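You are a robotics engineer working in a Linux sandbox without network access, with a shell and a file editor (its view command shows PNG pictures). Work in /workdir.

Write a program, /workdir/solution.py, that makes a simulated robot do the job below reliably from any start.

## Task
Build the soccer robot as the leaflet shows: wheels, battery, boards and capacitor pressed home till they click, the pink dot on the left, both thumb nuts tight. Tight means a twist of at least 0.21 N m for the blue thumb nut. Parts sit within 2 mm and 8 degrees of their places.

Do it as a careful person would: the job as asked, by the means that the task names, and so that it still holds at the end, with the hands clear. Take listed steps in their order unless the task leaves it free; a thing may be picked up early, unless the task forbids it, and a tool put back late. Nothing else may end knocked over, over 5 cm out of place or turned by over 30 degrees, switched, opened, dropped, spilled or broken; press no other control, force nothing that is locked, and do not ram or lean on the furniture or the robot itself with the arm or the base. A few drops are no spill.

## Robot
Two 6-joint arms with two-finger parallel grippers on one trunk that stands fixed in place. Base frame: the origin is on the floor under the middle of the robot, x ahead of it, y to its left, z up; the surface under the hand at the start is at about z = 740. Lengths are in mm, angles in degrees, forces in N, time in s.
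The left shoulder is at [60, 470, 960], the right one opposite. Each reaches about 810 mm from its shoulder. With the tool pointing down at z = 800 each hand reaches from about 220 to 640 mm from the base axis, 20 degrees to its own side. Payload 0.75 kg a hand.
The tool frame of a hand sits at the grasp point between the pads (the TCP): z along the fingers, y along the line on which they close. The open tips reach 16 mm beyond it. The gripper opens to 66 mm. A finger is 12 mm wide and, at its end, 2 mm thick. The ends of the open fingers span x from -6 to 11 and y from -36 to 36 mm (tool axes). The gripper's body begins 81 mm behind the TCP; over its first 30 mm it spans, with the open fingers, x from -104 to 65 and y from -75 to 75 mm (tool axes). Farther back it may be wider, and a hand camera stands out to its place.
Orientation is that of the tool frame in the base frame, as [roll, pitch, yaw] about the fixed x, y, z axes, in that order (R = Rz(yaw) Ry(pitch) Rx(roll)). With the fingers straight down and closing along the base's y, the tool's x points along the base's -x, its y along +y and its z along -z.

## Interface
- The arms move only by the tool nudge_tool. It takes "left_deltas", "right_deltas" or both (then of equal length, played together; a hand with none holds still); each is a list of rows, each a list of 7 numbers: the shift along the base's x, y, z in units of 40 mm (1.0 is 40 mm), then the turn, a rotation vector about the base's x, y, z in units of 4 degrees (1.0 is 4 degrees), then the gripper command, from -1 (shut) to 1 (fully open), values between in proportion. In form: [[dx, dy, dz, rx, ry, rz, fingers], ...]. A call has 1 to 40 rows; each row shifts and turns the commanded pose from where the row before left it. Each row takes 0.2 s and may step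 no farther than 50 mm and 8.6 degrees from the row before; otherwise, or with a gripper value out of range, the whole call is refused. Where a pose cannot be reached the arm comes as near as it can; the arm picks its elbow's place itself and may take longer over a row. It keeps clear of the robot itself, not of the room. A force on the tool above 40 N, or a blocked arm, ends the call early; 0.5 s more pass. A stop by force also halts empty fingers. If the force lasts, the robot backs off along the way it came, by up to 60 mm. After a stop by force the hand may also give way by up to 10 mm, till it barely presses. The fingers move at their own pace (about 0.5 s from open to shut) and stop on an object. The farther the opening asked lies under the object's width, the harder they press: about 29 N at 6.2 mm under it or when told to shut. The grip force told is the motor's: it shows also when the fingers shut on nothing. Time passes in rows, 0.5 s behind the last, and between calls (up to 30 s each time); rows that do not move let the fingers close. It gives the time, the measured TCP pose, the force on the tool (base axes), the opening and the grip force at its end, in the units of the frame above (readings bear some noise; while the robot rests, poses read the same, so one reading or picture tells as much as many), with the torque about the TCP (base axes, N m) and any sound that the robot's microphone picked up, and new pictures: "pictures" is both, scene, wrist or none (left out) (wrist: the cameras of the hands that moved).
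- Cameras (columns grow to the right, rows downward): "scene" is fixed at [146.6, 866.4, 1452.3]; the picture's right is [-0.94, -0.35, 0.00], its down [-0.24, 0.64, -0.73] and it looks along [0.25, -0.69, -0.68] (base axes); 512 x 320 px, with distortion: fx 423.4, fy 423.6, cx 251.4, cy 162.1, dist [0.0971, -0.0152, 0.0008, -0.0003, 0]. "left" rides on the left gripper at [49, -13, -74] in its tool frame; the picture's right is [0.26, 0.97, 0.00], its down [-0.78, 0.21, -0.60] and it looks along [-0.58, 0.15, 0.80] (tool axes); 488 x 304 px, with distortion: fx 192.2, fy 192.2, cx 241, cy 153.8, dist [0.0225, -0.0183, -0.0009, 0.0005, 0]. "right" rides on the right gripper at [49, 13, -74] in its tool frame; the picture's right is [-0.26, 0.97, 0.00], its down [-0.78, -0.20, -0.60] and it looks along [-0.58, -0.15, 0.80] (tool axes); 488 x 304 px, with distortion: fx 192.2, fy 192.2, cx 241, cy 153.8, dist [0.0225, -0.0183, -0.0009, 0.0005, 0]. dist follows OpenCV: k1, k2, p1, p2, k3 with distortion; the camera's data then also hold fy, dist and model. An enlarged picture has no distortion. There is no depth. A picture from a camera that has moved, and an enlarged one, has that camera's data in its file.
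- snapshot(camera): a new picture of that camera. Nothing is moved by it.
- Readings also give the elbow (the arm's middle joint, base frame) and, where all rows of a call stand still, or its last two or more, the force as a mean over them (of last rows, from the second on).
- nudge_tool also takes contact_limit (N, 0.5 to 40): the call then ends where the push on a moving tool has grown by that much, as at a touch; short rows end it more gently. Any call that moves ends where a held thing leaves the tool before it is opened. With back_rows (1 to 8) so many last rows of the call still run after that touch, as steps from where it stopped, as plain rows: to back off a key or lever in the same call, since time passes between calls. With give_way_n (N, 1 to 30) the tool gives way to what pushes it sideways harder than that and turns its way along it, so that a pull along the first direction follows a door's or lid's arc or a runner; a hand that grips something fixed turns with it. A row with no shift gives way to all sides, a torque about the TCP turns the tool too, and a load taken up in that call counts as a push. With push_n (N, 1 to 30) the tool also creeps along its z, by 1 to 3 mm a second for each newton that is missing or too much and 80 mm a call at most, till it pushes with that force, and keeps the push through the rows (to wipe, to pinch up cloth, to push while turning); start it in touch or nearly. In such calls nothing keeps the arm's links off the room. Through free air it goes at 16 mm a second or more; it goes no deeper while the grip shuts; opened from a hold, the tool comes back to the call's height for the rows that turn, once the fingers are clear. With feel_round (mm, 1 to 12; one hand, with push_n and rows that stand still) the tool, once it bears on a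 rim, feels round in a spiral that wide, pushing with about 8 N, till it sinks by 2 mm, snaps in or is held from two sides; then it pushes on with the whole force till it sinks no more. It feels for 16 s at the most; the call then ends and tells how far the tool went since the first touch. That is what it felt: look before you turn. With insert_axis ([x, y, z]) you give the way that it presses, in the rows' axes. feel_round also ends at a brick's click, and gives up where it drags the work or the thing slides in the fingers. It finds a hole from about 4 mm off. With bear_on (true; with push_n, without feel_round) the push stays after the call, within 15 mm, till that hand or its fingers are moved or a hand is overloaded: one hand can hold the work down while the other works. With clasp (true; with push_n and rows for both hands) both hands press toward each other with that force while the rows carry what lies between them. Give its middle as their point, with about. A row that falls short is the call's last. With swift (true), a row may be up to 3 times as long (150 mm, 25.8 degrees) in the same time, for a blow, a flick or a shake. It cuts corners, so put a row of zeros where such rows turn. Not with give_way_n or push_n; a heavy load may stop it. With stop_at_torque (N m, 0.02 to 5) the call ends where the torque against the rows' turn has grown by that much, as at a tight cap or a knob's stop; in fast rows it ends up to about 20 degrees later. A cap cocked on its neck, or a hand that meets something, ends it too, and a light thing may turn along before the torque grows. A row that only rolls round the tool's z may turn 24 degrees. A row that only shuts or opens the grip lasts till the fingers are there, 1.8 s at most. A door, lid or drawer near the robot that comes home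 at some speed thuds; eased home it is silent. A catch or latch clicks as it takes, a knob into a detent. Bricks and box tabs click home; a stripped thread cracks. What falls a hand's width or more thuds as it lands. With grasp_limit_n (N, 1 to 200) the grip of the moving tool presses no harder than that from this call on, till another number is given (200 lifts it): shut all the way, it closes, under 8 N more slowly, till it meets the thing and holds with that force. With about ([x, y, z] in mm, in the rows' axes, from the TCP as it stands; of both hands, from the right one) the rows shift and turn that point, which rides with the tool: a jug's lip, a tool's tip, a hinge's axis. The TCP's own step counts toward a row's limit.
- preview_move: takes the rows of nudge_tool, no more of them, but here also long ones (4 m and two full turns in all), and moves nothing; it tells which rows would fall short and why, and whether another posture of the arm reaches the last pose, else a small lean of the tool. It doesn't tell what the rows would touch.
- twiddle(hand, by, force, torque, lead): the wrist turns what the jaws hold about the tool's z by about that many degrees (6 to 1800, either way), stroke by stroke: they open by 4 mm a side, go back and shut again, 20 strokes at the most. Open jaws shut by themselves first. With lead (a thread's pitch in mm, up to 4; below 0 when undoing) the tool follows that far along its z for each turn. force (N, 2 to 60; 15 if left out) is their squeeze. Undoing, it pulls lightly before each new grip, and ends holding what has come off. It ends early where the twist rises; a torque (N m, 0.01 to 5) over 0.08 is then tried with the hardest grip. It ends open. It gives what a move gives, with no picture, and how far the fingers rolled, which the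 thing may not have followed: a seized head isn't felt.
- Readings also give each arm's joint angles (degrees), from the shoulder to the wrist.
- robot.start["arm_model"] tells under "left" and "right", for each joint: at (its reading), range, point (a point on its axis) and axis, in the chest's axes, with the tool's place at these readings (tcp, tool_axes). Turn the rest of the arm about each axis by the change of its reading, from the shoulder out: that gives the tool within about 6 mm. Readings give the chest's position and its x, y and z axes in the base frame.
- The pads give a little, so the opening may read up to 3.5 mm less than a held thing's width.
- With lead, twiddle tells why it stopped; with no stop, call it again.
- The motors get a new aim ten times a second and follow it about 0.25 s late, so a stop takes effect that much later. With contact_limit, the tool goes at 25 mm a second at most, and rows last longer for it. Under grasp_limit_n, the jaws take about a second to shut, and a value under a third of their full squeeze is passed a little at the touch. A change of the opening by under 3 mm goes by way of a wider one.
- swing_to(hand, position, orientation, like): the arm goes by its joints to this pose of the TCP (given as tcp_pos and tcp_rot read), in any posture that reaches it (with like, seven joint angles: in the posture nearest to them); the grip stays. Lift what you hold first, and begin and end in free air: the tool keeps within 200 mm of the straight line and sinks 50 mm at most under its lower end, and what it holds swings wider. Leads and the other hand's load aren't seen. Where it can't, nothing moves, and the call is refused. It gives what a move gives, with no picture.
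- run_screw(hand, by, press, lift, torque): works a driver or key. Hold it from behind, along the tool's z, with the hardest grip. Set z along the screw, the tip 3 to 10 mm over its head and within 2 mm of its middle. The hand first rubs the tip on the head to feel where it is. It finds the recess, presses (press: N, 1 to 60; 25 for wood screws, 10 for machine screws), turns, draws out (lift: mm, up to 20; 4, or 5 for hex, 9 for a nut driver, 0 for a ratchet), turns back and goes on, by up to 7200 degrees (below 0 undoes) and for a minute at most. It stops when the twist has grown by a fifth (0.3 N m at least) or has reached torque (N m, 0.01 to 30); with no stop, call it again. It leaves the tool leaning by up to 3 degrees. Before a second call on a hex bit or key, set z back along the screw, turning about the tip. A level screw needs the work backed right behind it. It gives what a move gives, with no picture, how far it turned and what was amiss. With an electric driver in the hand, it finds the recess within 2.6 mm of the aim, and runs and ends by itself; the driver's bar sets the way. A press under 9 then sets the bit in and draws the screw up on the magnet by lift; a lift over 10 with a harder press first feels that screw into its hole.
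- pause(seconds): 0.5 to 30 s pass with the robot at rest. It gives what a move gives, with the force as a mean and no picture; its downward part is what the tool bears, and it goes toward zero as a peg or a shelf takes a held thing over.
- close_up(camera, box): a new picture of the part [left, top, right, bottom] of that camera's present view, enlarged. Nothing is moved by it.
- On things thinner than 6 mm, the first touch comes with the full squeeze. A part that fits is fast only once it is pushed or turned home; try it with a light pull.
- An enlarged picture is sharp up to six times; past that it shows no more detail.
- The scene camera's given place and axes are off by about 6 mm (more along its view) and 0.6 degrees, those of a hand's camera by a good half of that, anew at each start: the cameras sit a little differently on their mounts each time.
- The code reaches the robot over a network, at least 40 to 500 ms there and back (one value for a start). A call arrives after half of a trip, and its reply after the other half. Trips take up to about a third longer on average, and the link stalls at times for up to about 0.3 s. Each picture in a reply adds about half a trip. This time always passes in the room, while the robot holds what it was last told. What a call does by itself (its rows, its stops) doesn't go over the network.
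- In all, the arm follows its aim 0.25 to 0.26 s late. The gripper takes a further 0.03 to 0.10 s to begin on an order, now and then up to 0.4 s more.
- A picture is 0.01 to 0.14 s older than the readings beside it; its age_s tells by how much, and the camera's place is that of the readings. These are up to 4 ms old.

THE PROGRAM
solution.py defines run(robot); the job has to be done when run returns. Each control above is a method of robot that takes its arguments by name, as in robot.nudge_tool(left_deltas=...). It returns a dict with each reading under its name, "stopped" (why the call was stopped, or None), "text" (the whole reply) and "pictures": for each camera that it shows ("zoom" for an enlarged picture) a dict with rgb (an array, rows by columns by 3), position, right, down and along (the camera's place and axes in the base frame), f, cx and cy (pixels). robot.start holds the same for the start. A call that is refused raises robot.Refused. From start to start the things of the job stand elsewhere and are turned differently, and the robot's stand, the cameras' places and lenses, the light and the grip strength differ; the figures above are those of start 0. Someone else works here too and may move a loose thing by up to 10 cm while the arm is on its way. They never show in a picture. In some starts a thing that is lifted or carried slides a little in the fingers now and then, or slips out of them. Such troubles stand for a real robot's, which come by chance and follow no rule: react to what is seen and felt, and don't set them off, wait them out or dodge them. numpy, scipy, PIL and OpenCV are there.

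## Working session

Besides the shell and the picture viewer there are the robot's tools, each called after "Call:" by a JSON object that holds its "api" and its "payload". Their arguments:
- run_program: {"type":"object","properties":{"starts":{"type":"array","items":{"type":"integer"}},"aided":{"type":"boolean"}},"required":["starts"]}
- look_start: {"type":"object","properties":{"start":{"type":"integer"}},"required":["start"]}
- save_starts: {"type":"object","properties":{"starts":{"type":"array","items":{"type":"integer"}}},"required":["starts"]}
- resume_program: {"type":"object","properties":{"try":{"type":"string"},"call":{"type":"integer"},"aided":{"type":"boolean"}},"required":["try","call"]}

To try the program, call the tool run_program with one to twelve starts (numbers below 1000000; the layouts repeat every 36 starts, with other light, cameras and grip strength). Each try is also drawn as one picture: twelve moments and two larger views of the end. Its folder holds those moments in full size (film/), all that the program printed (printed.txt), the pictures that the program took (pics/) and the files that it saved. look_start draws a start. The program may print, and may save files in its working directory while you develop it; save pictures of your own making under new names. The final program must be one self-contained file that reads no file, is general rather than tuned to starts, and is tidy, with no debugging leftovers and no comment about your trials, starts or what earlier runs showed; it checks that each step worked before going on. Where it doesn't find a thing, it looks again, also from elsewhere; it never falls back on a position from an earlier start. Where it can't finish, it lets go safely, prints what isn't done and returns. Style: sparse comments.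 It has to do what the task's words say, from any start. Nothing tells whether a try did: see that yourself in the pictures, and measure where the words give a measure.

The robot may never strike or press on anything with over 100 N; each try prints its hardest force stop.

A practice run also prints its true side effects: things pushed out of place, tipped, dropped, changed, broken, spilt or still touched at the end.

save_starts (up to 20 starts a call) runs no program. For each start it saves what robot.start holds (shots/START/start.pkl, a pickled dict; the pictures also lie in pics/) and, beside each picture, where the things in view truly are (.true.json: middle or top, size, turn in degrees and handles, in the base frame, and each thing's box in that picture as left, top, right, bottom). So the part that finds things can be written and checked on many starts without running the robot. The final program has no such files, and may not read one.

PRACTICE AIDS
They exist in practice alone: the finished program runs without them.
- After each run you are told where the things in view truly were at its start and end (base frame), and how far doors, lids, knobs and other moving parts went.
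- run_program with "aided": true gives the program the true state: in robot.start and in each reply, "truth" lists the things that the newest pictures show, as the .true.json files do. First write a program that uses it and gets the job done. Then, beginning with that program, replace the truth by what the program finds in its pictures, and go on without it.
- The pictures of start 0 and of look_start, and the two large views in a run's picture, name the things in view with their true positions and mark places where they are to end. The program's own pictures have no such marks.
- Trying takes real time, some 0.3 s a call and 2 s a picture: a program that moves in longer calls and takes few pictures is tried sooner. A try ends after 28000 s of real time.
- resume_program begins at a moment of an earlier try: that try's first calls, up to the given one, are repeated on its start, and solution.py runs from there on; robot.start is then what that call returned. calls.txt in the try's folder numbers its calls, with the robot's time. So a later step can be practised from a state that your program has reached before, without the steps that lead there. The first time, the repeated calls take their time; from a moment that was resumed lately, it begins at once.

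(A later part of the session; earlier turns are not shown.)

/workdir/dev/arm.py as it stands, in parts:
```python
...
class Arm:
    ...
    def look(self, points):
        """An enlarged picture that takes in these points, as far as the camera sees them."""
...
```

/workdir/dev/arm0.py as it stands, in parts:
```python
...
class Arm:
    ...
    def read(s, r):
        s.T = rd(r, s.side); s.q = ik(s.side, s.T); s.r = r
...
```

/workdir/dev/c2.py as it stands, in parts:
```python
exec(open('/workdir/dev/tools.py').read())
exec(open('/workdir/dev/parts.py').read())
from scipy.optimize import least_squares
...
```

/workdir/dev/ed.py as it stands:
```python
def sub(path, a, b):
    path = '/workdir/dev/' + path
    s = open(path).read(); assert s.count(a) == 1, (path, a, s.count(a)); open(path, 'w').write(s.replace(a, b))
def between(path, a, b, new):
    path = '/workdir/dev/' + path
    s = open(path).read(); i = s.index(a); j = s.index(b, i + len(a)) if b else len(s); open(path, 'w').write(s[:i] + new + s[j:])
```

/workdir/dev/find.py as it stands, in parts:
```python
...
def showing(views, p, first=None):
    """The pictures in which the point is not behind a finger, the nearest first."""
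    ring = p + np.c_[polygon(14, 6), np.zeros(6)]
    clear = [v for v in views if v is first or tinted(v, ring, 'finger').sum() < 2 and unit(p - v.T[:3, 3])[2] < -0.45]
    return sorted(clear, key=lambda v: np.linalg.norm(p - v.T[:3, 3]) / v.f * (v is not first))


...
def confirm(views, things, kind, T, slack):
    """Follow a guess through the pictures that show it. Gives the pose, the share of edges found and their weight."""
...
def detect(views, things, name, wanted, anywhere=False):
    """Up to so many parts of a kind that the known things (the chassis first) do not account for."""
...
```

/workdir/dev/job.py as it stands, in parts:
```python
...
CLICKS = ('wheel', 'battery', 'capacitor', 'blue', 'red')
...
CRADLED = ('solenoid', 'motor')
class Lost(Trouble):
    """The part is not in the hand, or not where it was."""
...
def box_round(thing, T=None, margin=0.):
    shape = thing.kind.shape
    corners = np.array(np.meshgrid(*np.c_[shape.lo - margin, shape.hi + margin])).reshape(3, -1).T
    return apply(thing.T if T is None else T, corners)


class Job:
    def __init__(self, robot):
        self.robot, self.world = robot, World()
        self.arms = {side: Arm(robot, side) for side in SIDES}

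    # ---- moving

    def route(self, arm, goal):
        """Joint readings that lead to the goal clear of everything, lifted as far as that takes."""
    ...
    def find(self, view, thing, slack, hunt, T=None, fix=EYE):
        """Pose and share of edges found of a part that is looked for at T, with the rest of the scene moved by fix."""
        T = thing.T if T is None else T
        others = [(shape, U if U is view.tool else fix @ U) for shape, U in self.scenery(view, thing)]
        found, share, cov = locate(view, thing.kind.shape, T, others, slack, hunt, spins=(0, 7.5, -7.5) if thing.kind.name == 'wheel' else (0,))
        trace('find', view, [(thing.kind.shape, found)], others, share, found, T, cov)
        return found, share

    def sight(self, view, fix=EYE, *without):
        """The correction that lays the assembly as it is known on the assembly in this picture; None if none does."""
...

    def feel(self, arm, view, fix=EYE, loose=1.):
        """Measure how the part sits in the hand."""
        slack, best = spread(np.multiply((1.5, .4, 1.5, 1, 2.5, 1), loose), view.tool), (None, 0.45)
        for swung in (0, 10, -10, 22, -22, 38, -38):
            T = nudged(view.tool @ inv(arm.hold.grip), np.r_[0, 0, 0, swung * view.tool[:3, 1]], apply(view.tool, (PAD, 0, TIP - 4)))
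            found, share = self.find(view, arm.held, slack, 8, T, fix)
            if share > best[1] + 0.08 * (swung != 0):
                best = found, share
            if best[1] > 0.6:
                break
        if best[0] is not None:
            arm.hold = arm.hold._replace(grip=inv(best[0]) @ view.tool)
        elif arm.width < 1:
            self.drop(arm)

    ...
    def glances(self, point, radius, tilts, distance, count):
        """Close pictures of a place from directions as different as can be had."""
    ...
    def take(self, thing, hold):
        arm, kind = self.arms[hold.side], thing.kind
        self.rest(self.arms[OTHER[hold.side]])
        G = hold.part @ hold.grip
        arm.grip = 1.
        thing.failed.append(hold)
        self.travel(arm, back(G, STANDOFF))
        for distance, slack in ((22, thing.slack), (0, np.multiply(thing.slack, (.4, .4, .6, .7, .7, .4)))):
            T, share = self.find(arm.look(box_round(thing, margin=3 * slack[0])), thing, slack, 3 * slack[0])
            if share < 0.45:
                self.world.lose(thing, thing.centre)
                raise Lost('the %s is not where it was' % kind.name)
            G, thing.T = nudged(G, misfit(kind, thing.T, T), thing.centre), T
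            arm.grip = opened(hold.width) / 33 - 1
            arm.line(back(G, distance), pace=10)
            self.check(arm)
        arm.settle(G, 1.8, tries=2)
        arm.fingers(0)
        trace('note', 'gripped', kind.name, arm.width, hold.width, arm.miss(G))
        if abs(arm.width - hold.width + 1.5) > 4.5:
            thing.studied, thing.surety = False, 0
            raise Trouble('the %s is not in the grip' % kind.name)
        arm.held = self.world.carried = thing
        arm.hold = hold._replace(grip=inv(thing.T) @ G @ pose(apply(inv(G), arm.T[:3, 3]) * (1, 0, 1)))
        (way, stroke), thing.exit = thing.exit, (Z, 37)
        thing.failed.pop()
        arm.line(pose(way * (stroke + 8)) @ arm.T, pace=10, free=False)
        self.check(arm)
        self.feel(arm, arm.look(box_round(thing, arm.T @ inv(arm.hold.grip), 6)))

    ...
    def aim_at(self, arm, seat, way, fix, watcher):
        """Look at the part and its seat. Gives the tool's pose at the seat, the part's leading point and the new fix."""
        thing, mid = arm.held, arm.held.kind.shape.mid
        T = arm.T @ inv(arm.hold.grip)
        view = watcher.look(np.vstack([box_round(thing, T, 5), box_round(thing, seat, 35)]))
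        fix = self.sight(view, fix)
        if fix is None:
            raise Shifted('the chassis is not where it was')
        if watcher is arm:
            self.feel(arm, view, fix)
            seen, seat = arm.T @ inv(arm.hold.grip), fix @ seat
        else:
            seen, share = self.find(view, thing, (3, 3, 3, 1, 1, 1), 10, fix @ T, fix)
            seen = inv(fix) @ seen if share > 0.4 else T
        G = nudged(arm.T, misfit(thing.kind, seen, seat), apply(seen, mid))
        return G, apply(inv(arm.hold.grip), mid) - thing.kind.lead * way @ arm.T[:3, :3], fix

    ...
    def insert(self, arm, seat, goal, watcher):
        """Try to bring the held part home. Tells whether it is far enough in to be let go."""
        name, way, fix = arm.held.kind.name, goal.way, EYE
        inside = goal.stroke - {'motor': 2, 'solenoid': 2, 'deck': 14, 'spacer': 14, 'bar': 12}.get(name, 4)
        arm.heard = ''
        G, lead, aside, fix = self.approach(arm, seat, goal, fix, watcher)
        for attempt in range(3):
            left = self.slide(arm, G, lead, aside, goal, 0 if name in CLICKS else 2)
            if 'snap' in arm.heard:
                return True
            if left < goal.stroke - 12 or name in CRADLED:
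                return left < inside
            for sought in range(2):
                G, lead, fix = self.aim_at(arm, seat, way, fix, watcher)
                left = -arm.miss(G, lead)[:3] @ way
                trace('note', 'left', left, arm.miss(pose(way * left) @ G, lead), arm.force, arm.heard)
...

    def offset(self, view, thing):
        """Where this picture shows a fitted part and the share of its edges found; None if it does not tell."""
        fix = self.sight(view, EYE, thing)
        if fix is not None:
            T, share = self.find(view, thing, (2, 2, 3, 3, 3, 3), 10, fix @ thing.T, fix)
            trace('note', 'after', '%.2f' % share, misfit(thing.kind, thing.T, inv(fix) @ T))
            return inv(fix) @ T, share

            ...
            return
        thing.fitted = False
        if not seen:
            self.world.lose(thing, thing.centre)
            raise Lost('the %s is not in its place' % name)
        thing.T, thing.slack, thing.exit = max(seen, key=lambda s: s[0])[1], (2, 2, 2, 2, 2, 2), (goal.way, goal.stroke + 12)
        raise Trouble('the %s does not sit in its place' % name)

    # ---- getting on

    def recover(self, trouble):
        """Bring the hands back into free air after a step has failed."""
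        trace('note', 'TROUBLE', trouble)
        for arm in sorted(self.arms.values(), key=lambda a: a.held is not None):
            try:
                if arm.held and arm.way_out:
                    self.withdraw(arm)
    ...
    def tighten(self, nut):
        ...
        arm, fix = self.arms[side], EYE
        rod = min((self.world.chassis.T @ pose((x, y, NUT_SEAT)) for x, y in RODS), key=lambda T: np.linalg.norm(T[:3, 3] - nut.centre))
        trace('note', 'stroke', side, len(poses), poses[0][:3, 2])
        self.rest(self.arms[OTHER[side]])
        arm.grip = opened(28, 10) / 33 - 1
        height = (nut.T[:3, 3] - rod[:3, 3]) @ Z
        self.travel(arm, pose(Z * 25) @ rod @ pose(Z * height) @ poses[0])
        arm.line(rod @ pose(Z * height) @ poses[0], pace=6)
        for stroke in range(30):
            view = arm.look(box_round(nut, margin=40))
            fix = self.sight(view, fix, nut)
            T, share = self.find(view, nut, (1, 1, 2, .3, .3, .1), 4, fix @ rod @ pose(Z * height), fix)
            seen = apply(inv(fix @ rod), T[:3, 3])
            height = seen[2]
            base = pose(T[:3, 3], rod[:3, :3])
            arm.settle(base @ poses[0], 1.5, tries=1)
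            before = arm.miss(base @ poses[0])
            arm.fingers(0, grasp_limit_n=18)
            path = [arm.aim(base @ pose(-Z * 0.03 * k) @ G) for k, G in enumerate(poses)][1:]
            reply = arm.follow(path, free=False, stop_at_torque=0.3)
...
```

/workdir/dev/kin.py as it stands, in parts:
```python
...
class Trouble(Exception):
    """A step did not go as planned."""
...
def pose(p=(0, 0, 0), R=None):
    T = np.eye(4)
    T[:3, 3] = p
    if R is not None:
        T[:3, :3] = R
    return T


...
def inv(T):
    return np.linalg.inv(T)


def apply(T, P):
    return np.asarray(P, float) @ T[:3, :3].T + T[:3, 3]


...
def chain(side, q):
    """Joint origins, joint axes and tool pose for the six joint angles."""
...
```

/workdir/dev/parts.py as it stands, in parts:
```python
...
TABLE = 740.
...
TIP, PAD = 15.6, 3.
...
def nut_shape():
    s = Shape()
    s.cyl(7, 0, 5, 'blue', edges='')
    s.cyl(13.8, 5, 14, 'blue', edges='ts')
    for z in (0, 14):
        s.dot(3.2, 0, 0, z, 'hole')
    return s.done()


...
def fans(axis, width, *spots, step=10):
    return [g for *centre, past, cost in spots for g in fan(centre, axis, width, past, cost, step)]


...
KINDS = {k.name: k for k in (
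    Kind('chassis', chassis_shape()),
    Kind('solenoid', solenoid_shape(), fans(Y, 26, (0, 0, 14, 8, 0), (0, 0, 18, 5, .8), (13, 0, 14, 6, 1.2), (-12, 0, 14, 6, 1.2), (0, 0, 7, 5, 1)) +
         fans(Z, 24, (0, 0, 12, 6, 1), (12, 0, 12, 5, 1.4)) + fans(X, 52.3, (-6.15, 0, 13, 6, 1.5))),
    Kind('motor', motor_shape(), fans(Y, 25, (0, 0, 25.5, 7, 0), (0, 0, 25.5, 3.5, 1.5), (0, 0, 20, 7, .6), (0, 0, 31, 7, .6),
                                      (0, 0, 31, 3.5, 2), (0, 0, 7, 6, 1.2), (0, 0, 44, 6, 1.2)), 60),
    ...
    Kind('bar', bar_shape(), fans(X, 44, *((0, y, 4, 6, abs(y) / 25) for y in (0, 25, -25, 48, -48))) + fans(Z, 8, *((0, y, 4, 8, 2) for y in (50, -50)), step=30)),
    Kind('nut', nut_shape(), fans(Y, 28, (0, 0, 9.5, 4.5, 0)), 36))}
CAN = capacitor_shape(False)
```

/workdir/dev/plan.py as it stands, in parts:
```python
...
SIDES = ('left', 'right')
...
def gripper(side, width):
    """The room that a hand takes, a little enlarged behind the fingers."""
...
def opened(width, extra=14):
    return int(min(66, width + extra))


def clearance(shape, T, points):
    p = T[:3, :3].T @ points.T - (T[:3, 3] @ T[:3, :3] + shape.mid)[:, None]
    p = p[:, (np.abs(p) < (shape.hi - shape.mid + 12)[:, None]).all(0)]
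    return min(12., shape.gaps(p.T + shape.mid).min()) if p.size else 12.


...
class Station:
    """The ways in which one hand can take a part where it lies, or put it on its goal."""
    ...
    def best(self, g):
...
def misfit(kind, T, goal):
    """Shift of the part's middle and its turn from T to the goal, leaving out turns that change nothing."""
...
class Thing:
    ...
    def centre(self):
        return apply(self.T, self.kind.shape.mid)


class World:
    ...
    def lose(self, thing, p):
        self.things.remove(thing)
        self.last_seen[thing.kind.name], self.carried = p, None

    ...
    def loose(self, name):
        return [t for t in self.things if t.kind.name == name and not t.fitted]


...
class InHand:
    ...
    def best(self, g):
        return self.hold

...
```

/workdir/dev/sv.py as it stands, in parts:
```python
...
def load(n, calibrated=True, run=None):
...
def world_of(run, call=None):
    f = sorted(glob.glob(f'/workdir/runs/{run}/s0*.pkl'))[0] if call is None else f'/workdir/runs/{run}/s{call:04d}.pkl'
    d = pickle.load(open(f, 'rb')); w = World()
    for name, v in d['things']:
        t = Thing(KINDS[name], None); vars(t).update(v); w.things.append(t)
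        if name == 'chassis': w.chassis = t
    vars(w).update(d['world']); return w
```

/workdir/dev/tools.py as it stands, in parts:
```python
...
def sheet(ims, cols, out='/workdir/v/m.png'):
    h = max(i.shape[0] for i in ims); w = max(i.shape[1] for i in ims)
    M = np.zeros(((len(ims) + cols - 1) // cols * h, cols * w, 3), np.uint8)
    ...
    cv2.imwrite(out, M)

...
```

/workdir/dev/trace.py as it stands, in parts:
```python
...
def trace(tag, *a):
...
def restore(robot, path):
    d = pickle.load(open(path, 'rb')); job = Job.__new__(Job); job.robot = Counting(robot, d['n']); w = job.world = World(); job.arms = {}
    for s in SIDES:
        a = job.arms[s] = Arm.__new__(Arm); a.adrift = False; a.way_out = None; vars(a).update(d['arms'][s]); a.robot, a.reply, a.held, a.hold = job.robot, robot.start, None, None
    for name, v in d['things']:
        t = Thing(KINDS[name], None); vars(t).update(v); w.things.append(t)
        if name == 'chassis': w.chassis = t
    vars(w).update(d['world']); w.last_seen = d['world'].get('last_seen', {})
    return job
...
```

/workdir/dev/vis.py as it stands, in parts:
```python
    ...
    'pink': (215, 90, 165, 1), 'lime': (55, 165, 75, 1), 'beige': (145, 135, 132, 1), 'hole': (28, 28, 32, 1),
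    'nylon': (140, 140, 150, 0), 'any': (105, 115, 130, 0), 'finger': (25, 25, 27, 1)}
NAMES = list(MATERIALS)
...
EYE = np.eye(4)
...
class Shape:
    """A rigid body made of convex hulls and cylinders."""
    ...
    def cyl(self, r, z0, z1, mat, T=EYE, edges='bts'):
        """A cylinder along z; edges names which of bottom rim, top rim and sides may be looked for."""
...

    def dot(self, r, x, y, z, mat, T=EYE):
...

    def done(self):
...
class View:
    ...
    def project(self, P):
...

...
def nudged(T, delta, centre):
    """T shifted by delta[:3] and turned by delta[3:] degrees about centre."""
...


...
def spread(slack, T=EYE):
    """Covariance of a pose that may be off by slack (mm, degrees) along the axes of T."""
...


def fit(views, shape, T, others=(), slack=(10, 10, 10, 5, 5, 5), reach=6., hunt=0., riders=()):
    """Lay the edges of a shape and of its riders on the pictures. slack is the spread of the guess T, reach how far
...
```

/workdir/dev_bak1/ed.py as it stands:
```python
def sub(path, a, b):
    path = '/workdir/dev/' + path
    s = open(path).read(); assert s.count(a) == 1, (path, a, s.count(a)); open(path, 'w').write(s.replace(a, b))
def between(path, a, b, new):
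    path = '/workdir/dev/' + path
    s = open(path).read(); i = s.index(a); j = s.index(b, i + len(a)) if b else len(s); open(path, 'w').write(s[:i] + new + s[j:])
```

Call:
{"api": "resume_program", "payload": {"try": "032_start1", "call": 173, "aided": true}}

```text
start 1: the program ran to its end; ended at 335 s after 43 calls; force stops 0; side effects: none; picture: runs/034_start1/film.png
truly, at the start (base frame, mm): gear motor middle [505.0, 156.0, 774.0], turned -176.0 degrees; gear motor middle [332.0, 356.0, 774.0], turned 5.0 degrees; gear motor middle [566.0, 224.0, 774.0], turned 70.0 degrees; gear motor middle [332.0, 168.0, 774.0], turned 88.0 degrees; kicker solenoid middle [718.0, 388.0, 752.0], turned 66.0 degrees; green circuit deck middle [562.0, -245.0, 762.0], turned 93.0 degrees; black marker bar middle [365.0, -215.0, 756.0], turned -90.0 degrees; white spacer middle [314.0, 232.0, 760.0], turned -145.0 degrees; white spacer middle [372.0, -331.0, 760.0], turned 128.0 degrees; yellow robot wheel middle [401.0, 188.0, 748.0], turned 153.0 degrees; yellow robot wheel middle [402.0, 278.0, 748.0], turned -103.0 degrees; yellow robot wheel middle [400.0, 398.0, 748.0], turned 91.0 degrees; yellow robot wheel middle [627.0, 330.0, 748.0], turned -33.0 degrees; orange battery middle [553.0, -407.0, 753.0], turned -152.0 degrees; red driver board middle [444.0, -153.0, 768.0], turned -90.0 degrees; blue control board middle [444.0, -229.0, 768.0], turned -90.0 degrees
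truly, at the end (base frame, mm): gear motor middle [505.0, 156.0, 774.0], turned -176.0 degrees; gear motor middle [332.0, 356.0, 774.0], turned 5.0 degrees; gear motor middle [566.0, 224.0, 774.0], turned 70.0 degrees; kicker solenoid middle [445.0, 40.0, 786.0], turned -90.0 degrees; green circuit deck middle [562.0, -245.0, 762.0], turned 93.0 degrees; black marker bar middle [365.0, -215.0, 756.0], turned -90.0 degrees; white spacer middle [372.0, -331.0, 760.0], turned 128.0 degrees; yellow robot wheel middle [401.0, 188.0, 748.0], turned 153.0 degrees; yellow robot wheel middle [402.0, 278.0, 748.0], turned -103.0 degrees; yellow robot wheel middle [400.0, 398.0, 748.0], turned 91.0 degrees; yellow robot wheel middle [627.0, 330.0, 748.0], turned -33.0 degrees; orange battery middle [553.0, -407.0, 753.0], turned -152.0 degrees; red driver board middle [444.0, -153.0, 768.0], turned -90.0 degrees; blue control board middle [444.0, -229.0, 768.0], turned -90.0 degrees; black capacitor middle [445.0, -291.0, 766.0], turned -90.0 degrees; blue thumb nut middle [397.0, 96.0, 747.0], turned 2.0 degrees
```

```bash
cd /workdir; W=200 ./lg 034_start1 'calib\|mount' | head -40; cat > dev/x.py <<'EOF'
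exec(open('dev/sv.py').read())
w = world_of('032_start0'); t = w.loose('nut')[0]
print(t.T)
for s in SIDES:
    st = Station(w, s, t); g = st.bound.argmin(); print(st.bound.min(), st.grips[g], st.best(g).cost)
    k = st.rough[g].argmin(); hand = gripper(s, opened(28)); solid, vague, tall = st.room
    print([clearance(hand, p[g, k], solid) for p in st.path[:3]], st.G[g, k])
EOF
./py dev/x.py
```

```text
0 HEMMED ('nut', array([460.3, -57.8, 747.1])) ('nut', array([398. , 99.7, 747. ]))
0 WAY solenoid left 4.9 False None [-0.5 0 -0.9 6.4 0 19.1]
275 #1 find 0.76 moved [1.1 -1.9 -3. ] [0.1 0.1 2. ] sd 0.4 T718,388,752 E718,394,749
277 #2 find 0.94 moved [0 -0.2 -0.1] [0 -0.1 0.1] sd 0.23 T718,388,752 E718,394,749
280 gripped solenoid 24.8 26.0 [-0.7 0.1 -1.1 -0.1 0.1 0.1]
282 #3 find 0.92 moved [-0.1 0.1 -0.4] [-0.6 -1. 0.1] sd 0.31 T719,388,797 E719,393,794
290 #4 find 0.82 moved [0 0 -0.4] [0.2 0.1 -0.1] sd 0.36 T390,604,797 E387,608,795
293 down 5.8 [-0.1 0 0 0.1 0 0.1] [-0.4 -0.2 1.6] 
294 down 1.6 [-0.6 0.1 0 -0.1 0.2 0 ] [2.8 1.3 1.9] 
295 down -1.9 [-0.8 -0.3 0 0.1 0.1 0 ] [-10.2 -3.4 5.4] 
296 down -2.1 [-1.1 -0.3 0 -0.4 0 0.3] [-0.5 1.4 7.6] 
302 WAY solenoid left 0.0 True None [0 0 -1. 3. 0 21.6]
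305 #5 find 0.85 moved [1.2 0.4 -1.5] [0 0.1 -0.3] sd 0.46 T390,604,752 E387,608,750
307 #6 find 0.88 moved [0.1 -0.2 -0.1] [0 0.1 -0.1] sd 0.32 T390,604,752 E387,608,750
310 gripped solenoid 24.8 26.0 [-0.6 -0.8 -0.1 -0.1 0 0.2]
312 #7 find 0.97 moved [0.1 -0.1 -0.1] [0.3 -0.4 0.1] sd 0.51 T389,605,795 E387,609,794
312 WAY solenoid left 0.4 True None [0 0 -1. 3.6 0.1 21.7]
322 #8 sight 0.88 moved [-0.4 -0.7 0.2] [0 0.2 -0.1] sd 0.24 
322 #9 find 0.91 moved [0 0 -0.2] [0 -0.3 0 ] sd 0.76 T446,41,816 E447,44,814
324 near 10.1 [0.6 -0.5 0 ] [-0.1 -0.1 0.1] [-13.4 12.9 0.6]
324 #10 sight 0.85 moved [-0.4 -0.6 0.3] [-0.1 0.2 -0.1] sd 0.23 
324 #11 find 0.93 moved [0 0 -0.1] [0 0.1 0 ] sd 0.77 T445,40,807 E446,43,805
325 near 3.6 [-0.2 -0.2 0 ] [-0.1 0.1 0 ] [-2. 1.7 0.8]
326 near 1.3 [-0.3 -0.3 0 ] [-0.1 0 0 ] [2. -3.1 1.5]
327 down 6.5 [0 -0.5 0 -0.2 -0.2 0 ] [-1.3 2.2 2. ] 
328 down 2.8 [0 0.1 0 -0.1 -0.1 0.1] [0.8 -0.5 2.1] 
329 down -0.7 [0.3 0.1 0 -0.1 0 0.1] [5.4 -3.8 1. ] 
334 #12 sight 0.87 moved [-1.1 -0.6 0.7] [0.1 0 -0.1] sd 0.14 
334 #13 find 0.84 moved [0.4 0.3 0 ] [0.5 -0.6 0.1] sd 1.72 T445,40,786 E446,44,787
334 after 0.84 [0.4 0.3 0 0.5 -0.6 0.1]
334 SAVED solenoid call 216
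[[  1.     0.    -0.   293.64]
 [  0.    -1.    -0.   -48.98]
 [ -0.     0.    -1.   754.05]
 [  0.     0.     0.     1.  ]]
inf [[-1.   0.   0.   3. ]
 [ 0.   1.   0.   0. ]
 [ 0.   0.  -1.  20.6]
 [ 0.   0.   0.   1. ]] infTraceback (most recent call last):
  File "/workdir/dev/x.py", line 6, in <module>
    k = st.rough[g].argmin(); hand = gripper(s, opened(28)); solid, vague, tall = st.room
                                                             ^^^^^^^^^^^^^^^^^^
TypeError: cannot unpack non-iterable function object
```

```bash
cd /workdir; cat > dev/x.py <<'EOF'
exec(open('dev/sv.py').read())
ims = []
for n in (0, 1):
    V, C = load(n, run='032'); w = world_of('032_start%d' % n); K = KINDS['nut']
    for t in w.loose('nut'):
        vs = showing(V, t.centre)[:4]; others = [u for u in w.things if u is not t]
        for rest in K.rests:
            T, s, wt = confirm(vs, others, K, pose(np.r_[t.centre[:2], TABLE]) @ rest, (5, 5, 6, 3, 3, 8))
            print(n, '%.2f %.0f' % (s, wt), apply(T, K.shape.mid), T[2, :3])
        T = pose(np.r_[t.centre[:2], TABLE]) @ K.rests[0]
        for v in vs:
            x, y = v.project(t.centre).round().astype(int); im = cv2.copyMakeBorder(v.rgb, 40, 40, 40, 40, 0)[y + 10:y + 70, x + 10:x + 70, ::-1]
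            ims.append(cv2.resize((255 * (im / 255.) ** .7).astype(np.uint8), None, fx=3, fy=3, interpolation=cv2.INTER_CUBIC))
sheet(ims, 8)
EOF
./py dev/x.py
```

```text
0 0.00 0 [293.64 -48.98 747.05] [0. 0. 1.]
0 0.81 31 [293.7  -49.06 746.62] [ 0.  0. -1.]
0 0.00 0 [253.68  99.2  747.05] [0. 0. 1.]
0 0.77 28 [253.72  99.36 747.4 ] [ 0.  0. -1.]
1 0.00 0 [460.35 -57.81 747.05] [0. 0. 1.]
1 0.80 32 [460.4  -57.83 746.65] [ 0. -0. -1.]
1 0.00 0 [398.02  99.74 747.05] [0. 0. 1.]
1 0.65 18 [397.84 100.04 746.92] [-0.   -0.01 -1.  ]
```

View /workdir/v/m.png

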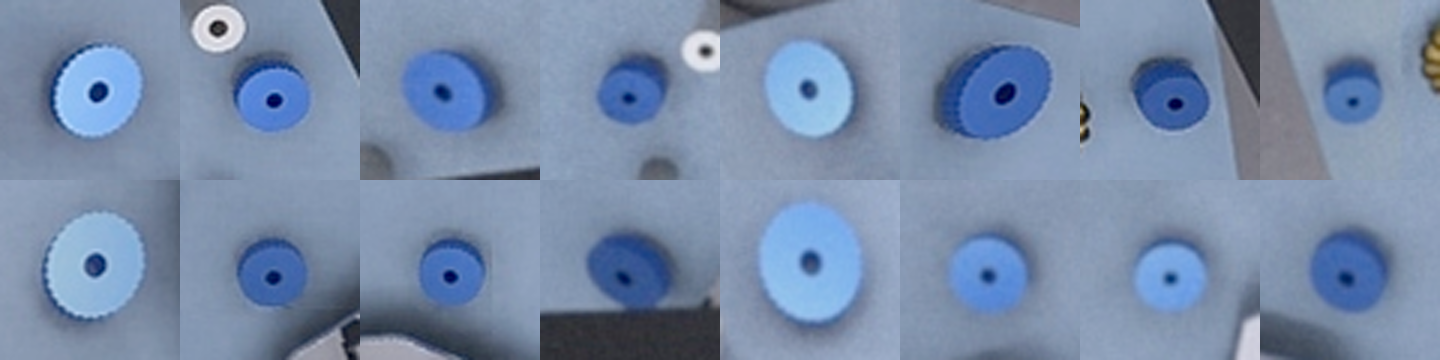

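```bash
cd /workdir; cat > dev/x.py <<'EOF'
exec(open('dev/sv.py').read())
def nut(z0, r=13.8, top=14):
    s = Shape()
    if z0: s.cyl(7, 0, z0, 'blue', edges='')
    s.cyl(r, z0, top - .1, 'blue', edges='bs'); s.dot(r, 0, 0, top - .1, 'nylon'); s.dot(3.2, 0, 0, top, 'hole')
    return s.done()
data = []
for n, run in ((0, '032'), (1, '032'), (2, '031'), (4, '031')):
    V, C = load(n, run=run); w = world_of('%s_start%d' % (run, n))
    data += [(showing(V, t.centre)[:6], t) for t in w.loose('nut')]
for z0, r in ((0, 13.8), (2, 13.8), (3.5, 13.8), (5, 13.8), (6.5, 13.8), (5, 13.3), (5, 14.3)):
    s = nut(z0, r); out = []
    for vs, t in data:
        out.append(np.mean([fit([v], s, pose(np.r_[t.centre[:2], TABLE]), [], (4, 4, 1, .3, .3, .1), 3)[1] for v in vs]))
    print(z0, r, np.array(out), np.mean(out).round(2))
EOF
./py dev/x.py
```

```text
0 13.8 [0.94 0.96 0.89 0.92 0.91 0.94 0.96 0.91] 0.93
2 13.8 [0.92 0.98 0.96 0.93 0.96 0.95 0.94 0.9 ] 0.94
3.5 13.8 [0.84 0.9  0.91 0.87 0.9  0.92 0.89 0.9 ] 0.89
5 13.8 [0.83 0.85 0.91 0.83 0.89 0.9  0.84 0.84] 0.86
6.5 13.8 [0.84 0.85 0.92 0.82 0.87 0.9  0.82 0.84] 0.86
5 13.3 [0.84 0.81 0.9  0.75 0.9  0.9  0.79 0.82] 0.84
5 14.3 [0.81 0.85 0.92 0.82 0.88 0.9  0.84 0.86] 0.86
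```

```bash
cd /workdir && cat > /tmp/e.py <<'EOF'
exec(open('/workdir/dev/ed.py').read())
between('parts.py', "    s.cyl(7, 0, 5, 'blue', edges='')", "    for z in (0, 14):", '''    s.cyl(7, 0.1, 5, 'blue', edges='')
    s.cyl(13.8, 5.1, 13.9, 'blue', edges='s')
    for r, z in ((13.8, 13.9), (13.8, 5.1), (7, 0.1)):
        s.dot(r, 0, 0, z, 'sheen' if z > 1 else 'nylon')
''')
sub('parts.py', "fans(Y, 28, (0, 0, 9.5, 4.5, 0)), 36)", "fans(Y, 28, (0, 0, 9.5, 4.5, 0), (0, 0, 9.5, 2.5, 2)), 36)")
sub('vis.py', "'nylon': (140, 140, 150, 0), ", "'nylon': (140, 140, 150, 0), 'sheen': (80, 130, 200, 0), ")
EOF
./py /tmp/e.py; cat > dev/x.py <<'EOF'
exec(open('dev/sv.py').read())
for n, run in ((0, '032'), (1, '032'), (2, '031'), (4, '031')):
    V, C = load(n, run=run); w = world_of('%s_start%d' % (run, n)); K = KINDS['nut']
    for t in w.loose('nut'):
        vs = showing(V, t.centre)[:4]; others = [u for u in w.things if u is not t]
        for rest in K.rests:
            T, s, wt = confirm(vs, others, K, pose(np.r_[t.centre[:2], TABLE]) @ rest, (5, 5, 6, 3, 3, 8))
            print(n, '%.2f %.0f' % (s, wt), apply(T, K.shape.mid), end=' | ')
        print()
    print([(t.centre, t.T[2, 2], t.surety) for t in detect(V, [t for t in w.things if t.kind.name != 'nut'], 'nut', 2)])
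EOF
./py dev/x.py
```

```text
0 0.77 35 [294.01 -48.72 746.35] | 0 0.58 18 [293.87 -48.21 749.47] | 
0 0.78 35 [253.97  99.61 746.82] | 0 0.57 16 [253.84  99.09 748.14] | 
[(array([294.  , -48.82, 747.05]), np.float64(0.9999999999999998), np.float64(0.779182879377432)), (array([253.96,  99.61, 747.05]), np.float64(0.9999999999999996), np.float64(0.7765531062124247))]
1 0.84 45 [460.05 -58.02 746.08] | 1 0.64 27 [460.36 -57.54 749.51] | 
1 0.76 35 [397.24  99.72 747.84] | 1 0.57 18 [397.5   99.23 750.24] | 
[(array([459.76, -58.22, 747.05]), np.float64(0.9999999999999722), np.float64(0.8839622641509434)), (array([397.24,  99.69, 747.05]), np.float64(0.9999999999999475), np.float64(0.7671102661596959))]
2 0.82 40 [315.62  28.28 747.15] | 2 0.55 15 [315.49  29.09 747.4 ] | 
2 0.83 41 [ 318.88 -105.68  746.49] | 2 0.61 21 [ 318.59 -105.44  750.11] | 
[(array([315.67,  28.71, 747.05]), np.float64(0.9999999999999992), np.float64(0.8296812749003983)), (array([ 318.94, -105.73,  747.05]), np.float64(0.9999999999999996), np.float64(0.8287128712871287))]
4 0.78 37 [342.8  -61.7  746.49] | 4 0.57 17 [343.16 -61.31 747.45] | 
4 0.78 35 [347.51 123.78 747.16] | 4 0.59 19 [347.19 123.42 750.48] | 
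[(array([347.53, 123.79, 747.05]), np.float64(0.9999999999999988), np.float64(0.7865731462925851)), (array([342.82, -61.73, 747.05]), np.float64(0.9999999999999992), np.float64(0.776615969581749))]
```

```bash
cd /workdir && cat > /tmp/e.py <<'EOF'
exec(open('/workdir/dev/ed.py').read())
sub('job.py', '''        """Pose and share of edges found of a part that is looked for at T, with the rest of the scene moved by fix."""''',
 '''        """Like locate, for a part that is looked for at T, with the rest of the scene moved by fix."""''')
sub('job.py', "        return found, share\n", "        return found, share, cov\n")
between('job.py', "    def feel(self", "        if best[0] is not None:", '''    def feel(self, arm, view, fix=EYE, loose=1.):
        """Measure how the part sits in the hand."""
        best = None, 0.4
        for swung, scale in [(0, loose), *((a, max(loose, 1)) for a in (0, 10, -10, 22, -22, 38, -38)[loose >= 1:])]:
            T = nudged(view.tool @ inv(arm.hold.grip), np.r_[0, 0, 0, swung * view.tool[:3, 1]], apply(view.tool, (PAD, 0, TIP - 4)))
            found, share, _ = self.find(view, arm.held, spread(np.multiply((1.5, .4, 1.5, 1, 2.5, 1), scale), view.tool), 8, T, fix)
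            if share > best[1] + 0.07:
                best = found, share
            if best[1] > 0.6:
                break
''')
sub('job.py', "T, share = self.find(arm.look(box_round(thing, margin=3 * slack[0]))", "T, share, _ = self.find(arm.look(box_round(thing, margin=3 * slack[0]))")
sub('job.py', "            self.feel(arm, view, fix)\n", "            self.feel(arm, view, fix, 0.35)\n")
sub('job.py', "seen, share = self.find(view, thing, (3, 3, 3, 1, 1, 1), 10, fix @ T, fix)", "seen, share, _ = self.find(view, thing, (3, 3, 3, 1, 1, 1), 10, fix @ T, fix)")
sub('job.py', "0 if name in CLICKS else 2)", "-2 if name in CRADLED else 0 if name in CLICKS else 1)")
between('job.py', "    def offset(self", "    # ---- getting on", '''    def measure(self, thing, first, within):
        """Where a fitted part truly is, from as many sides as it takes to know it that well; None if it is not seen."""
        T, cov, seen = thing.T, spread((2, 2, 3, 3, 3, 3)), False
        for view in itertools.chain(first, self.glances(thing.centre, thing.kind.shape.radius + 45, (45, 60), 230, 3)):
            fix = self.sight(view, EYE, thing)
            if fix is not None:
                found, share, tight = self.find(view, thing, cov, 10, fix @ T, fix)
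                if share > 0.5:
                    T, cov, seen = inv(fix) @ found, tight + spread([0.25] * 6), True
                    trace('note', 'after', misfit(thing.kind, thing.T, T), np.sqrt(np.diag(cov)))
                    if cov[2, 2] < within ** 2 and in_place(thing, T, within):
                        break
        return T if seen else None

    def verify(self, thing, goal, watcher, snapped):
        """Make sure that the part has stayed in its place; if not, count it as loose again."""
        name, within = thing.kind.name, 2 if snapped or thing.kind.name == 'nut' else 0.7
        T = self.measure(thing, [watcher.look(box_round(thing, margin=35))], within)
        if snapped if T is None else in_place(thing, T, within):
            return
        thing.fitted = False
        if T is None:
            self.world.lose(thing, thing.centre)
            raise Lost('the %s is not in its place' % name)
        thing.T, thing.slack, thing.exit = T, (2, 2, 2, 2, 2, 2), (goal.way, goal.stroke + 12)
        raise Trouble('the %s does not sit in its place' % name)

''')
sub('job.py', "class Job:", '''def in_place(thing, T, doubt):
    off = misfit(thing.kind, thing.T, T)
    return np.linalg.norm(off[:3] * (1, 1, 0.3 if thing.kind.name == 'nut' else 1)) < 1.3 + 0.7 * doubt and np.linalg.norm(off[3:]) < 4 + 2 * doubt


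class Job:''')
sub('job.py', '''            fix = self.sight(view, fix, nut)
            T, share = self.find(''', '''            fix = next(f for f in (self.sight(view, fix, nut), fix) if f is not None)
            T, share, _ = self.find(''')
sub('job.py', "for stroke in range(30):", "for stroke in range(45):")
sub('trace.py', "a.robot, a.reply, a.held, a.hold = job.robot, robot.start, None, None", "a.robot, a.reply, a.held, a.hold = job.robot, robot.start, None, None\n    CLOCK[0] = robot.start['clock']")
EOF
./py /tmp/e.py; ./go nut
```

```text
(no output)
```

Call:
{"api": "run_program", "payload": {"starts": [0,1,2,3,4,5], "aided": true}}

```text
start 0: the program ran to its end; ended at 1709 s after 728 calls; force stops 0; side effects: bot wheel is still touched; picture: runs/035_start0/film.png
truly, at the start (base frame, mm): gear motor middle [363.0, 320.0, 774.0], turned -22.0 degrees; gear motor middle [266.0, 408.0, 774.0], turned 68.0 degrees; gear motor middle [402.0, 493.0, 774.0], turned 175.0 degrees; gear motor middle [614.0, 193.0, 774.0], turned 171.0 degrees; kicker solenoid middle [538.0, 191.0, 752.0], turned -128.0 degrees; green circuit deck middle [533.0, -185.0, 766.0], turned -90.0 degrees; black marker bar middle [312.0, -214.0, 756.0], turned -91.0 degrees; white spacer middle [324.0, 0.0, 760.0], turned 126.0 degrees; white spacer middle [312.0, -97.0, 760.0], turned -149.0 degrees; yellow robot wheel middle [316.0, 101.0, 748.0], turned 0.0 degrees; yellow robot wheel middle [303.0, 208.0, 748.0], turned -36.0 degrees; yellow robot wheel middle [334.0, 429.0, 748.0], turned -77.0 degrees; yellow robot wheel middle [602.0, 338.0, 748.0], turned 90.0 degrees; orange battery middle [592.0, -374.0, 753.0], turned -86.0 degrees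; red driver board middle [394.0, -153.0, 768.0], turned -90.0 degrees; blue control board middle [394.0, -229.0, 768.0], turned -90.0 degrees
truly, at the end (base frame, mm): gear motor middle [415.0, 93.0, 789.0], turned -147.0 degrees; gear motor middle [346.0, -469.0, 960.0], turned 86.0 degrees; gear motor middle [412.0, -11.0, 789.0], turned -37.0 degrees; gear motor middle [496.0, 84.0, 789.0], turned -47.0 degrees; kicker solenoid middle [396.0, 42.0, 786.0], turned -92.0 degrees; green circuit deck middle [533.0, -185.0, 766.0], turned -90.0 degrees; black marker bar middle [312.0, -214.0, 756.0], turned -91.0 degrees; white spacer middle [324.0, 0.0, 760.0], turned 126.0 degrees; white spacer middle [312.0, -97.0, 760.0], turned -149.0 degrees; yellow robot wheel middle [399.0, 118.0, 789.0], turned -147.0 degrees; yellow robot wheel middle [518.0, 104.0, 789.0], turned 133.0 degrees; yellow robot wheel middle [395.0, -35.0, 789.0], turned -37.0 degrees; yellow robot wheel middle [374.0, -470.0, 969.0], turned 101.0 degrees; orange battery middle [592.0, -374.0, 753.0], turned -86.0 degrees; red driver board middle [394.0, -153.0, 768.0], turned -90.0 degrees; blue control board middle [394.0, -229.0, 768.0], turned -90.0 degrees
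aise Shifted('the chassis is not where it was')
<run_path>.Shifted: the chassis is not where it was

start 1: the program ran to its end; ended at 1366 s after 714 calls; force stops 2, the hardest at 40 N; side effects: bot wheel is still touched; picture: runs/035_start1/film.png
truly, at the start (base frame, mm): gear motor middle [505.0, 156.0, 774.0], turned -176.0 degrees; gear motor middle [332.0, 356.0, 774.0], turned 5.0 degrees; gear motor middle [566.0, 224.0, 774.0], turned 70.0 degrees; gear motor middle [332.0, 168.0, 774.0], turned 88.0 degrees; kicker solenoid middle [718.0, 388.0, 752.0], turned 66.0 degrees; green circuit deck middle [562.0, -245.0, 762.0], turned 93.0 degrees; black marker bar middle [365.0, -215.0, 756.0], turned -90.0 degrees; white spacer middle [314.0, 232.0, 760.0], turned -145.0 degrees; white spacer middle [372.0, -331.0, 760.0], turned 128.0 degrees; yellow robot wheel middle [401.0, 188.0, 748.0], turned 153.0 degrees; yellow robot wheel middle [402.0, 278.0, 748.0], turned -103.0 degrees; yellow robot wheel middle [400.0, 398.0, 748.0], turned 91.0 degrees; yellow robot wheel middle [627.0, 330.0, 748.0], turned -33.0 degrees; orange battery middle [553.0, -407.0, 753.0], turned -152.0 degrees; red driver board middle [444.0, -153.0, 768.0], turned -90.0 degrees; blue control board middle [444.0, -229.0, 768.0], turned -90.0 degrees
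truly, at the end (base frame, mm): gear motor middle [546.0, 85.0, 789.0], turned -46.0 degrees; gear motor middle [545.0, -5.0, 789.0], turned -136.0 degrees; gear motor middle [465.0, 93.0, 789.0], turned 35.0 degrees; gear motor middle [460.0, -18.0, 799.0], turned -80.0 degrees; kicker solenoid middle [447.0, 41.0, 786.0], turned -91.0 degrees; green circuit deck middle [562.0, -245.0, 762.0], turned 93.0 degrees; black marker bar middle [365.0, -215.0, 756.0], turned -90.0 degrees; white spacer middle [314.0, 232.0, 760.0], turned -145.0 degrees; white spacer middle [372.0, -331.0, 760.0], turned 128.0 degrees; yellow robot wheel middle [448.0, 117.0, 788.0], turned -146.0 degrees; yellow robot wheel middle [449.0, -35.0, 755.0], turned -52.0 degrees; yellow robot wheel middle [323.0, 13.0, 960.0], turned -83.0 degrees; yellow robot wheel middle [566.0, 105.0, 788.0], turned -46.0 degrees; orange battery middle [553.0, -407.0, 753.0], turned -152.0 degrees; red driver board middle [444.0, -153.0, 768.0], turned -90.0 degrees; blue control board middle [444.0, -229.0, 768.0], turned -90.0 degrees
line 53, in _answer
Refused: it found no way there; nothing moved

start 2: the program ran to its end; ended at 1728 s after 840 calls; force stops 2, the hardest at 48 N; side effects: bot wheel on the floor; picture: runs/035_start2/film.png
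truly, at the start (base frame, mm): gear motor middle [518.0, 162.0, 774.0], turned 53.0 degrees; gear motor middle [595.0, 144.0, 774.0], turned 154.0 degrees; gear motor middle [274.0, 104.0, 774.0], turned -96.0 degrees; gear motor middle [274.0, -160.0, 774.0], turned -103.0 degrees; kicker solenoid middle [619.0, 392.0, 752.0], turned -87.0 degrees; green circuit deck middle [533.0, -285.0, 766.0], turned -90.0 degrees; black marker bar middle [314.0, -315.0, 756.0], turned -91.0 degrees; white spacer middle [331.0, -169.0, 760.0], turned -121.0 degrees; white spacer middle [584.0, -63.0, 760.0], turned 129.0 degrees; yellow robot wheel middle [363.0, 109.0, 748.0], turned -85.0 degrees; yellow robot wheel middle [313.0, 190.0, 748.0], turned -15.0 degrees; yellow robot wheel middle [343.0, 281.0, 748.0], turned 164.0 degrees; yellow robot wheel middle [597.0, 259.0, 748.0], turned -93.0 degrees; orange battery middle [555.0, -439.0, 753.0], turned 28.0 degrees; red driver board middle [394.0, -253.0, 768.0], turned -90.0 degrees; blue control board middle [394.0, -329.0, 768.0], turned -90.0 degrees
truly, at the end (base frame, mm): gear motor middle [398.0, -122.0, 787.0], turned -54.0 degrees; gear motor middle [483.0, -29.0, 802.0], turned -42.0 degrees; gear motor middle [479.0, -119.0, 801.0], turned 60.0 degrees; gear motor middle [403.0, -18.0, 788.0], turned -146.0 degrees; kicker solenoid middle [384.0, -69.0, 782.0], turned -93.0 degrees; green circuit deck middle [533.0, -285.0, 766.0], turned -90.0 degrees; black marker bar middle [311.0, -316.0, 756.0], turned -87.0 degrees; white spacer middle [331.0, -169.0, 760.0], turned -121.0 degrees; white spacer middle [584.0, -63.0, 760.0], turned 129.0 degrees; yellow robot wheel middle [498.0, -140.0, 804.0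], turned -137.0 degrees; yellow robot wheel middle [504.0, -9.0, 806.0], turned -56.0 degrees; yellow robot wheel middle [388.0, 6.0, 785.0], turned 11.0 degrees; yellow robot wheel middle [896.0, 1254.0, 8.0], turned -20.0 degrees; orange battery middle [555.0, -439.0, 753.0], turned 28.0 degrees; red driver board middle [398.0, -253.0, 768.0], turned -90.0 degrees; blue control board middle [394.0, -329.0, 768.0], turned -90.0 degrees
 Missing('the %s is nowhere to be seen' % name)
<run_path>.Missing: the wheel is nowhere to be seen

start 3: the program ran to its end; ended at 775 s after 393 calls; force stops 0; side effects: bot wheel is still touched; picture: runs/035_start3/film.png
truly, at the start (base frame, mm): gear motor middle [319.0, 413.0, 774.0], turned -17.0 degrees; gear motor middle [296.0, 338.0, 774.0], turned 38.0 degrees; gear motor middle [632.0, 25.0, 774.0], turned 142.0 degrees; gear motor middle [670.0, 337.0, 774.0], turned 121.0 degrees; kicker solenoid middle [568.0, 257.0, 752.0], turned -9.0 degrees; green circuit deck middle [575.0, -198.0, 766.0], turned 21.0 degrees; black marker bar middle [357.0, -212.0, 756.0], turned -92.0 degrees; white spacer middle [612.0, 194.0, 760.0], turned 29.0 degrees; white spacer middle [310.0, 180.0, 760.0], turned -149.0 degrees; yellow robot wheel middle [390.0, 211.0, 748.0], turned -56.0 degrees; yellow robot wheel middle [392.0, 327.0, 748.0], turned -1.0 degrees; yellow robot wheel middle [405.0, 439.0, 748.0], turned -124.0 degrees; yellow robot wheel middle [613.0, 418.0, 748.0], turned -112.0 degrees; orange battery middle [588.0, -419.0, 753.0], turned 34.0 degrees; red driver board middle [444.0, -153.0, 768.0], turned -90.0 degrees; blue control board middle [444.0, -229.0, 768.0],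 turned -90.0 degrees
truly, at the end (base frame, mm): gear motor middle [456.0, -5.0, 787.0], turned -49.0 degrees; gear motor middle [558.0, 69.0, 799.0], turned -56.0 degrees; gear motor middle [536.0, -18.0, 787.0], turned -139.0 degrees; gear motor middle [480.0, 94.0, 808.0], turned -158.0 degrees; kicker solenoid middle [451.0, 49.0, 792.0], turned -104.0 degrees; green circuit deck middle [575.0, -198.0, 766.0], turned 21.0 degrees; black marker bar middle [357.0, -212.0, 756.0], turned -92.0 degrees; white spacer middle [612.0, 194.0, 760.0], turned 29.0 degrees; yellow robot wheel middle [390.0, 211.0, 748.0], turned -56.0 degrees; yellow robot wheel middle [392.0, 327.0, 748.0], turned -1.0 degrees; yellow robot wheel middle [405.0, 439.0, 748.0], turned -124.0 degrees; yellow robot wheel middle [381.0, 470.0, 970.0], turned -166.0 degrees; orange battery middle [588.0, -419.0, 753.0], turned 34.0 degrees; red driver board middle [444.0, -153.0, 768.0], turned -90.0 degrees; blue control board middle [444.0, -229.0, 768.0], turned -90.0 degrees; black capacitor middle [437.0, -315.0, 766.0], turned -164.0 degrees
raise Trouble('no free way for the %s arm' % side)
<run_path>.Trouble: no free way for the left arm

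start 4: the program ran to its end; ended at 959 s after 580 calls; force stops 1, the hardest at 40 N; side effects: none; picture: runs/035_start4/film.png
truly, at the start (base frame, mm): gear motor middle [516.0, 333.0, 774.0], turned -102.0 degrees; gear motor middle [698.0, 276.0, 774.0], turned -18.0 degrees; gear motor middle [514.0, 493.0, 774.0], turned 149.0 degrees; kicker solenoid middle [423.0, 172.0, 753.0], turned 118.0 degrees; green circuit deck middle [499.0, -188.0, 766.0], turned -177.0 degrees; black marker bar middle [310.0, -218.0, 756.0], turned -87.0 degrees; white spacer middle [290.0, 72.0, 760.0], turned -111.0 degrees; white spacer middle [525.0, 173.0, 760.0], turned 50.0 degrees; yellow robot wheel middle [289.0, 202.0, 748.0], turned 29.0 degrees; yellow robot wheel middle [350.0, 288.0, 748.0], turned -93.0 degrees; yellow robot wheel middle [309.0, 364.0, 748.0], turned 175.0 degrees; yellow robot wheel middle [356.0, 497.0, 748.0], turned -70.0 degrees; orange battery middle [546.0, -372.0, 753.0], turned 118.0 degrees; red driver board middle [394.0, -153.0, 768.0], turned -90.0 degrees; blue control board middle [394.0, -229.0, 768.0], turned -90.0 degrees; black capacitor middle [368.0, -281.0, 762.0], turned -42.0 degrees
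truly, at the end (base frame, mm): gear motor middle [495.0, -6.0, 788.0], turned -135.0 degrees; gear motor middle [413.0, -13.0, 789.0], turned -35.0 degrees; gear motor middle [496.0, 84.0, 789.0], turned -45.0 degrees; gear motor middle [414.0, 92.0, 797.0], turned -151.0 degrees; kicker solenoid middle [396.0, 40.0, 786.0], turned -90.0 degrees; green circuit deck middle [499.0, -188.0, 766.0], turned -177.0 degrees; black marker bar middle [310.0, -218.0, 756.0], turned -87.0 degrees; white spacer middle [290.0, 72.0, 760.0], turned -111.0 degrees; white spacer middle [525.0, 173.0, 760.0], turned 50.0 degrees; yellow robot wheel middle [388.0, 182.0, 748.0], turned -89.0 degrees; yellow robot wheel middle [388.0, 113.0, 768.0], turned -153.0 degrees; yellow robot wheel middle [403.0, 137.0, 767.0], turned -133.0 degrees; yellow robot wheel middle [353.0, 140.0, 755.0], turned -73.0 degrees; orange battery middle [546.0, -372.0, 753.0], turned 118.0 degrees; red driver board middle [394.0, -153.0, 768.0], turned -90.0 degrees; blue control board middle [394.0, -229.0, 768.0], turned -90.0 degrees
~~~~~~^~~~~~~~~~~~~~~~~~~~~~~~~~
TypeError: can't multiply sequence by non-int of type 'numpy.bool'

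start 5: the program ran to its end; ended at 5121 s after 1267 calls; force stops 0; side effects: none; picture: runs/035_start5/film.png
truly, at the start (base frame, mm): gear motor middle [696.0, 320.0, 774.0], turned 61.0 degrees; gear motor middle [591.0, 398.0, 774.0], turned 168.0 degrees; gear motor middle [478.0, 419.0, 774.0], turned 38.0 degrees; gear motor middle [365.0, 214.0, 774.0], turned -177.0 degrees; kicker solenoid middle [684.0, 177.0, 752.0], turned -6.0 degrees; green circuit deck middle [633.0, -135.0, 766.0], turned -90.0 degrees; black marker bar middle [408.0, -162.0, 756.0], turned -92.0 degrees; white spacer middle [587.0, 216.0, 760.0], turned -158.0 degrees; white spacer middle [448.0, -19.0, 760.0], turned 6.0 degrees; yellow robot wheel middle [422.0, 255.0, 748.0], turned -88.0 degrees; yellow robot wheel middle [397.0, 401.0, 748.0], turned 38.0 degrees; yellow robot wheel middle [415.0, 528.0, 748.0], turned -126.0 degrees; yellow robot wheel middle [613.0, 468.0, 748.0], turned -159.0 degrees; orange battery middle [641.0, -319.0, 753.0], turned -88.0 degrees; red driver board middle [494.0, -103.0, 768.0], turned -90.0 degrees; blue control board middle [494.0, -179.0, 768.0], turned -90.0 degrees
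truly, at the end (base frame, mm): gear motor middle [514.0, 142.0, 788.0], turned -146.0 degrees; gear motor middle [512.0, 38.0, 789.0], turned 144.0 degrees; gear motor middle [596.0, 134.0, 788.0], turned -47.0 degrees; gear motor middle [595.0, 42.0, 792.0], turned -142.0 degrees; kicker solenoid middle [496.0, 91.0, 786.0], turned -92.0 degrees; green circuit deck middle [633.0, -135.0, 766.0], turned -90.0 degrees; black marker bar middle [408.0, -162.0, 756.0], turned -92.0 degrees; white spacer middle [587.0, 216.0, 760.0], turned -158.0 degrees; white spacer middle [358.0, -6.0, 760.0], turned 6.0 degrees; yellow robot wheel middle [422.0, 255.0, 748.0], turned -88.0 degrees; yellow robot wheel middle [397.0, 401.0, 748.0], turned 38.0 degrees; yellow robot wheel middle [415.0, 528.0, 748.0], turned -126.0 degrees; yellow robot wheel middle [613.0, 468.0, 748.0], turned -159.0 degrees; orange battery middle [641.0, -319.0, 753.0], turned -88.0 degrees; red driver board middle [494.0, -103.0, 768.0], turned -90.0 degrees; blue control board middle [494.0, -179.0, 768.0], turned -90.0 degrees

    raise Lost('the %s is not where it was' % name)
<run_path>.Lost: the motor is not where it was
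```

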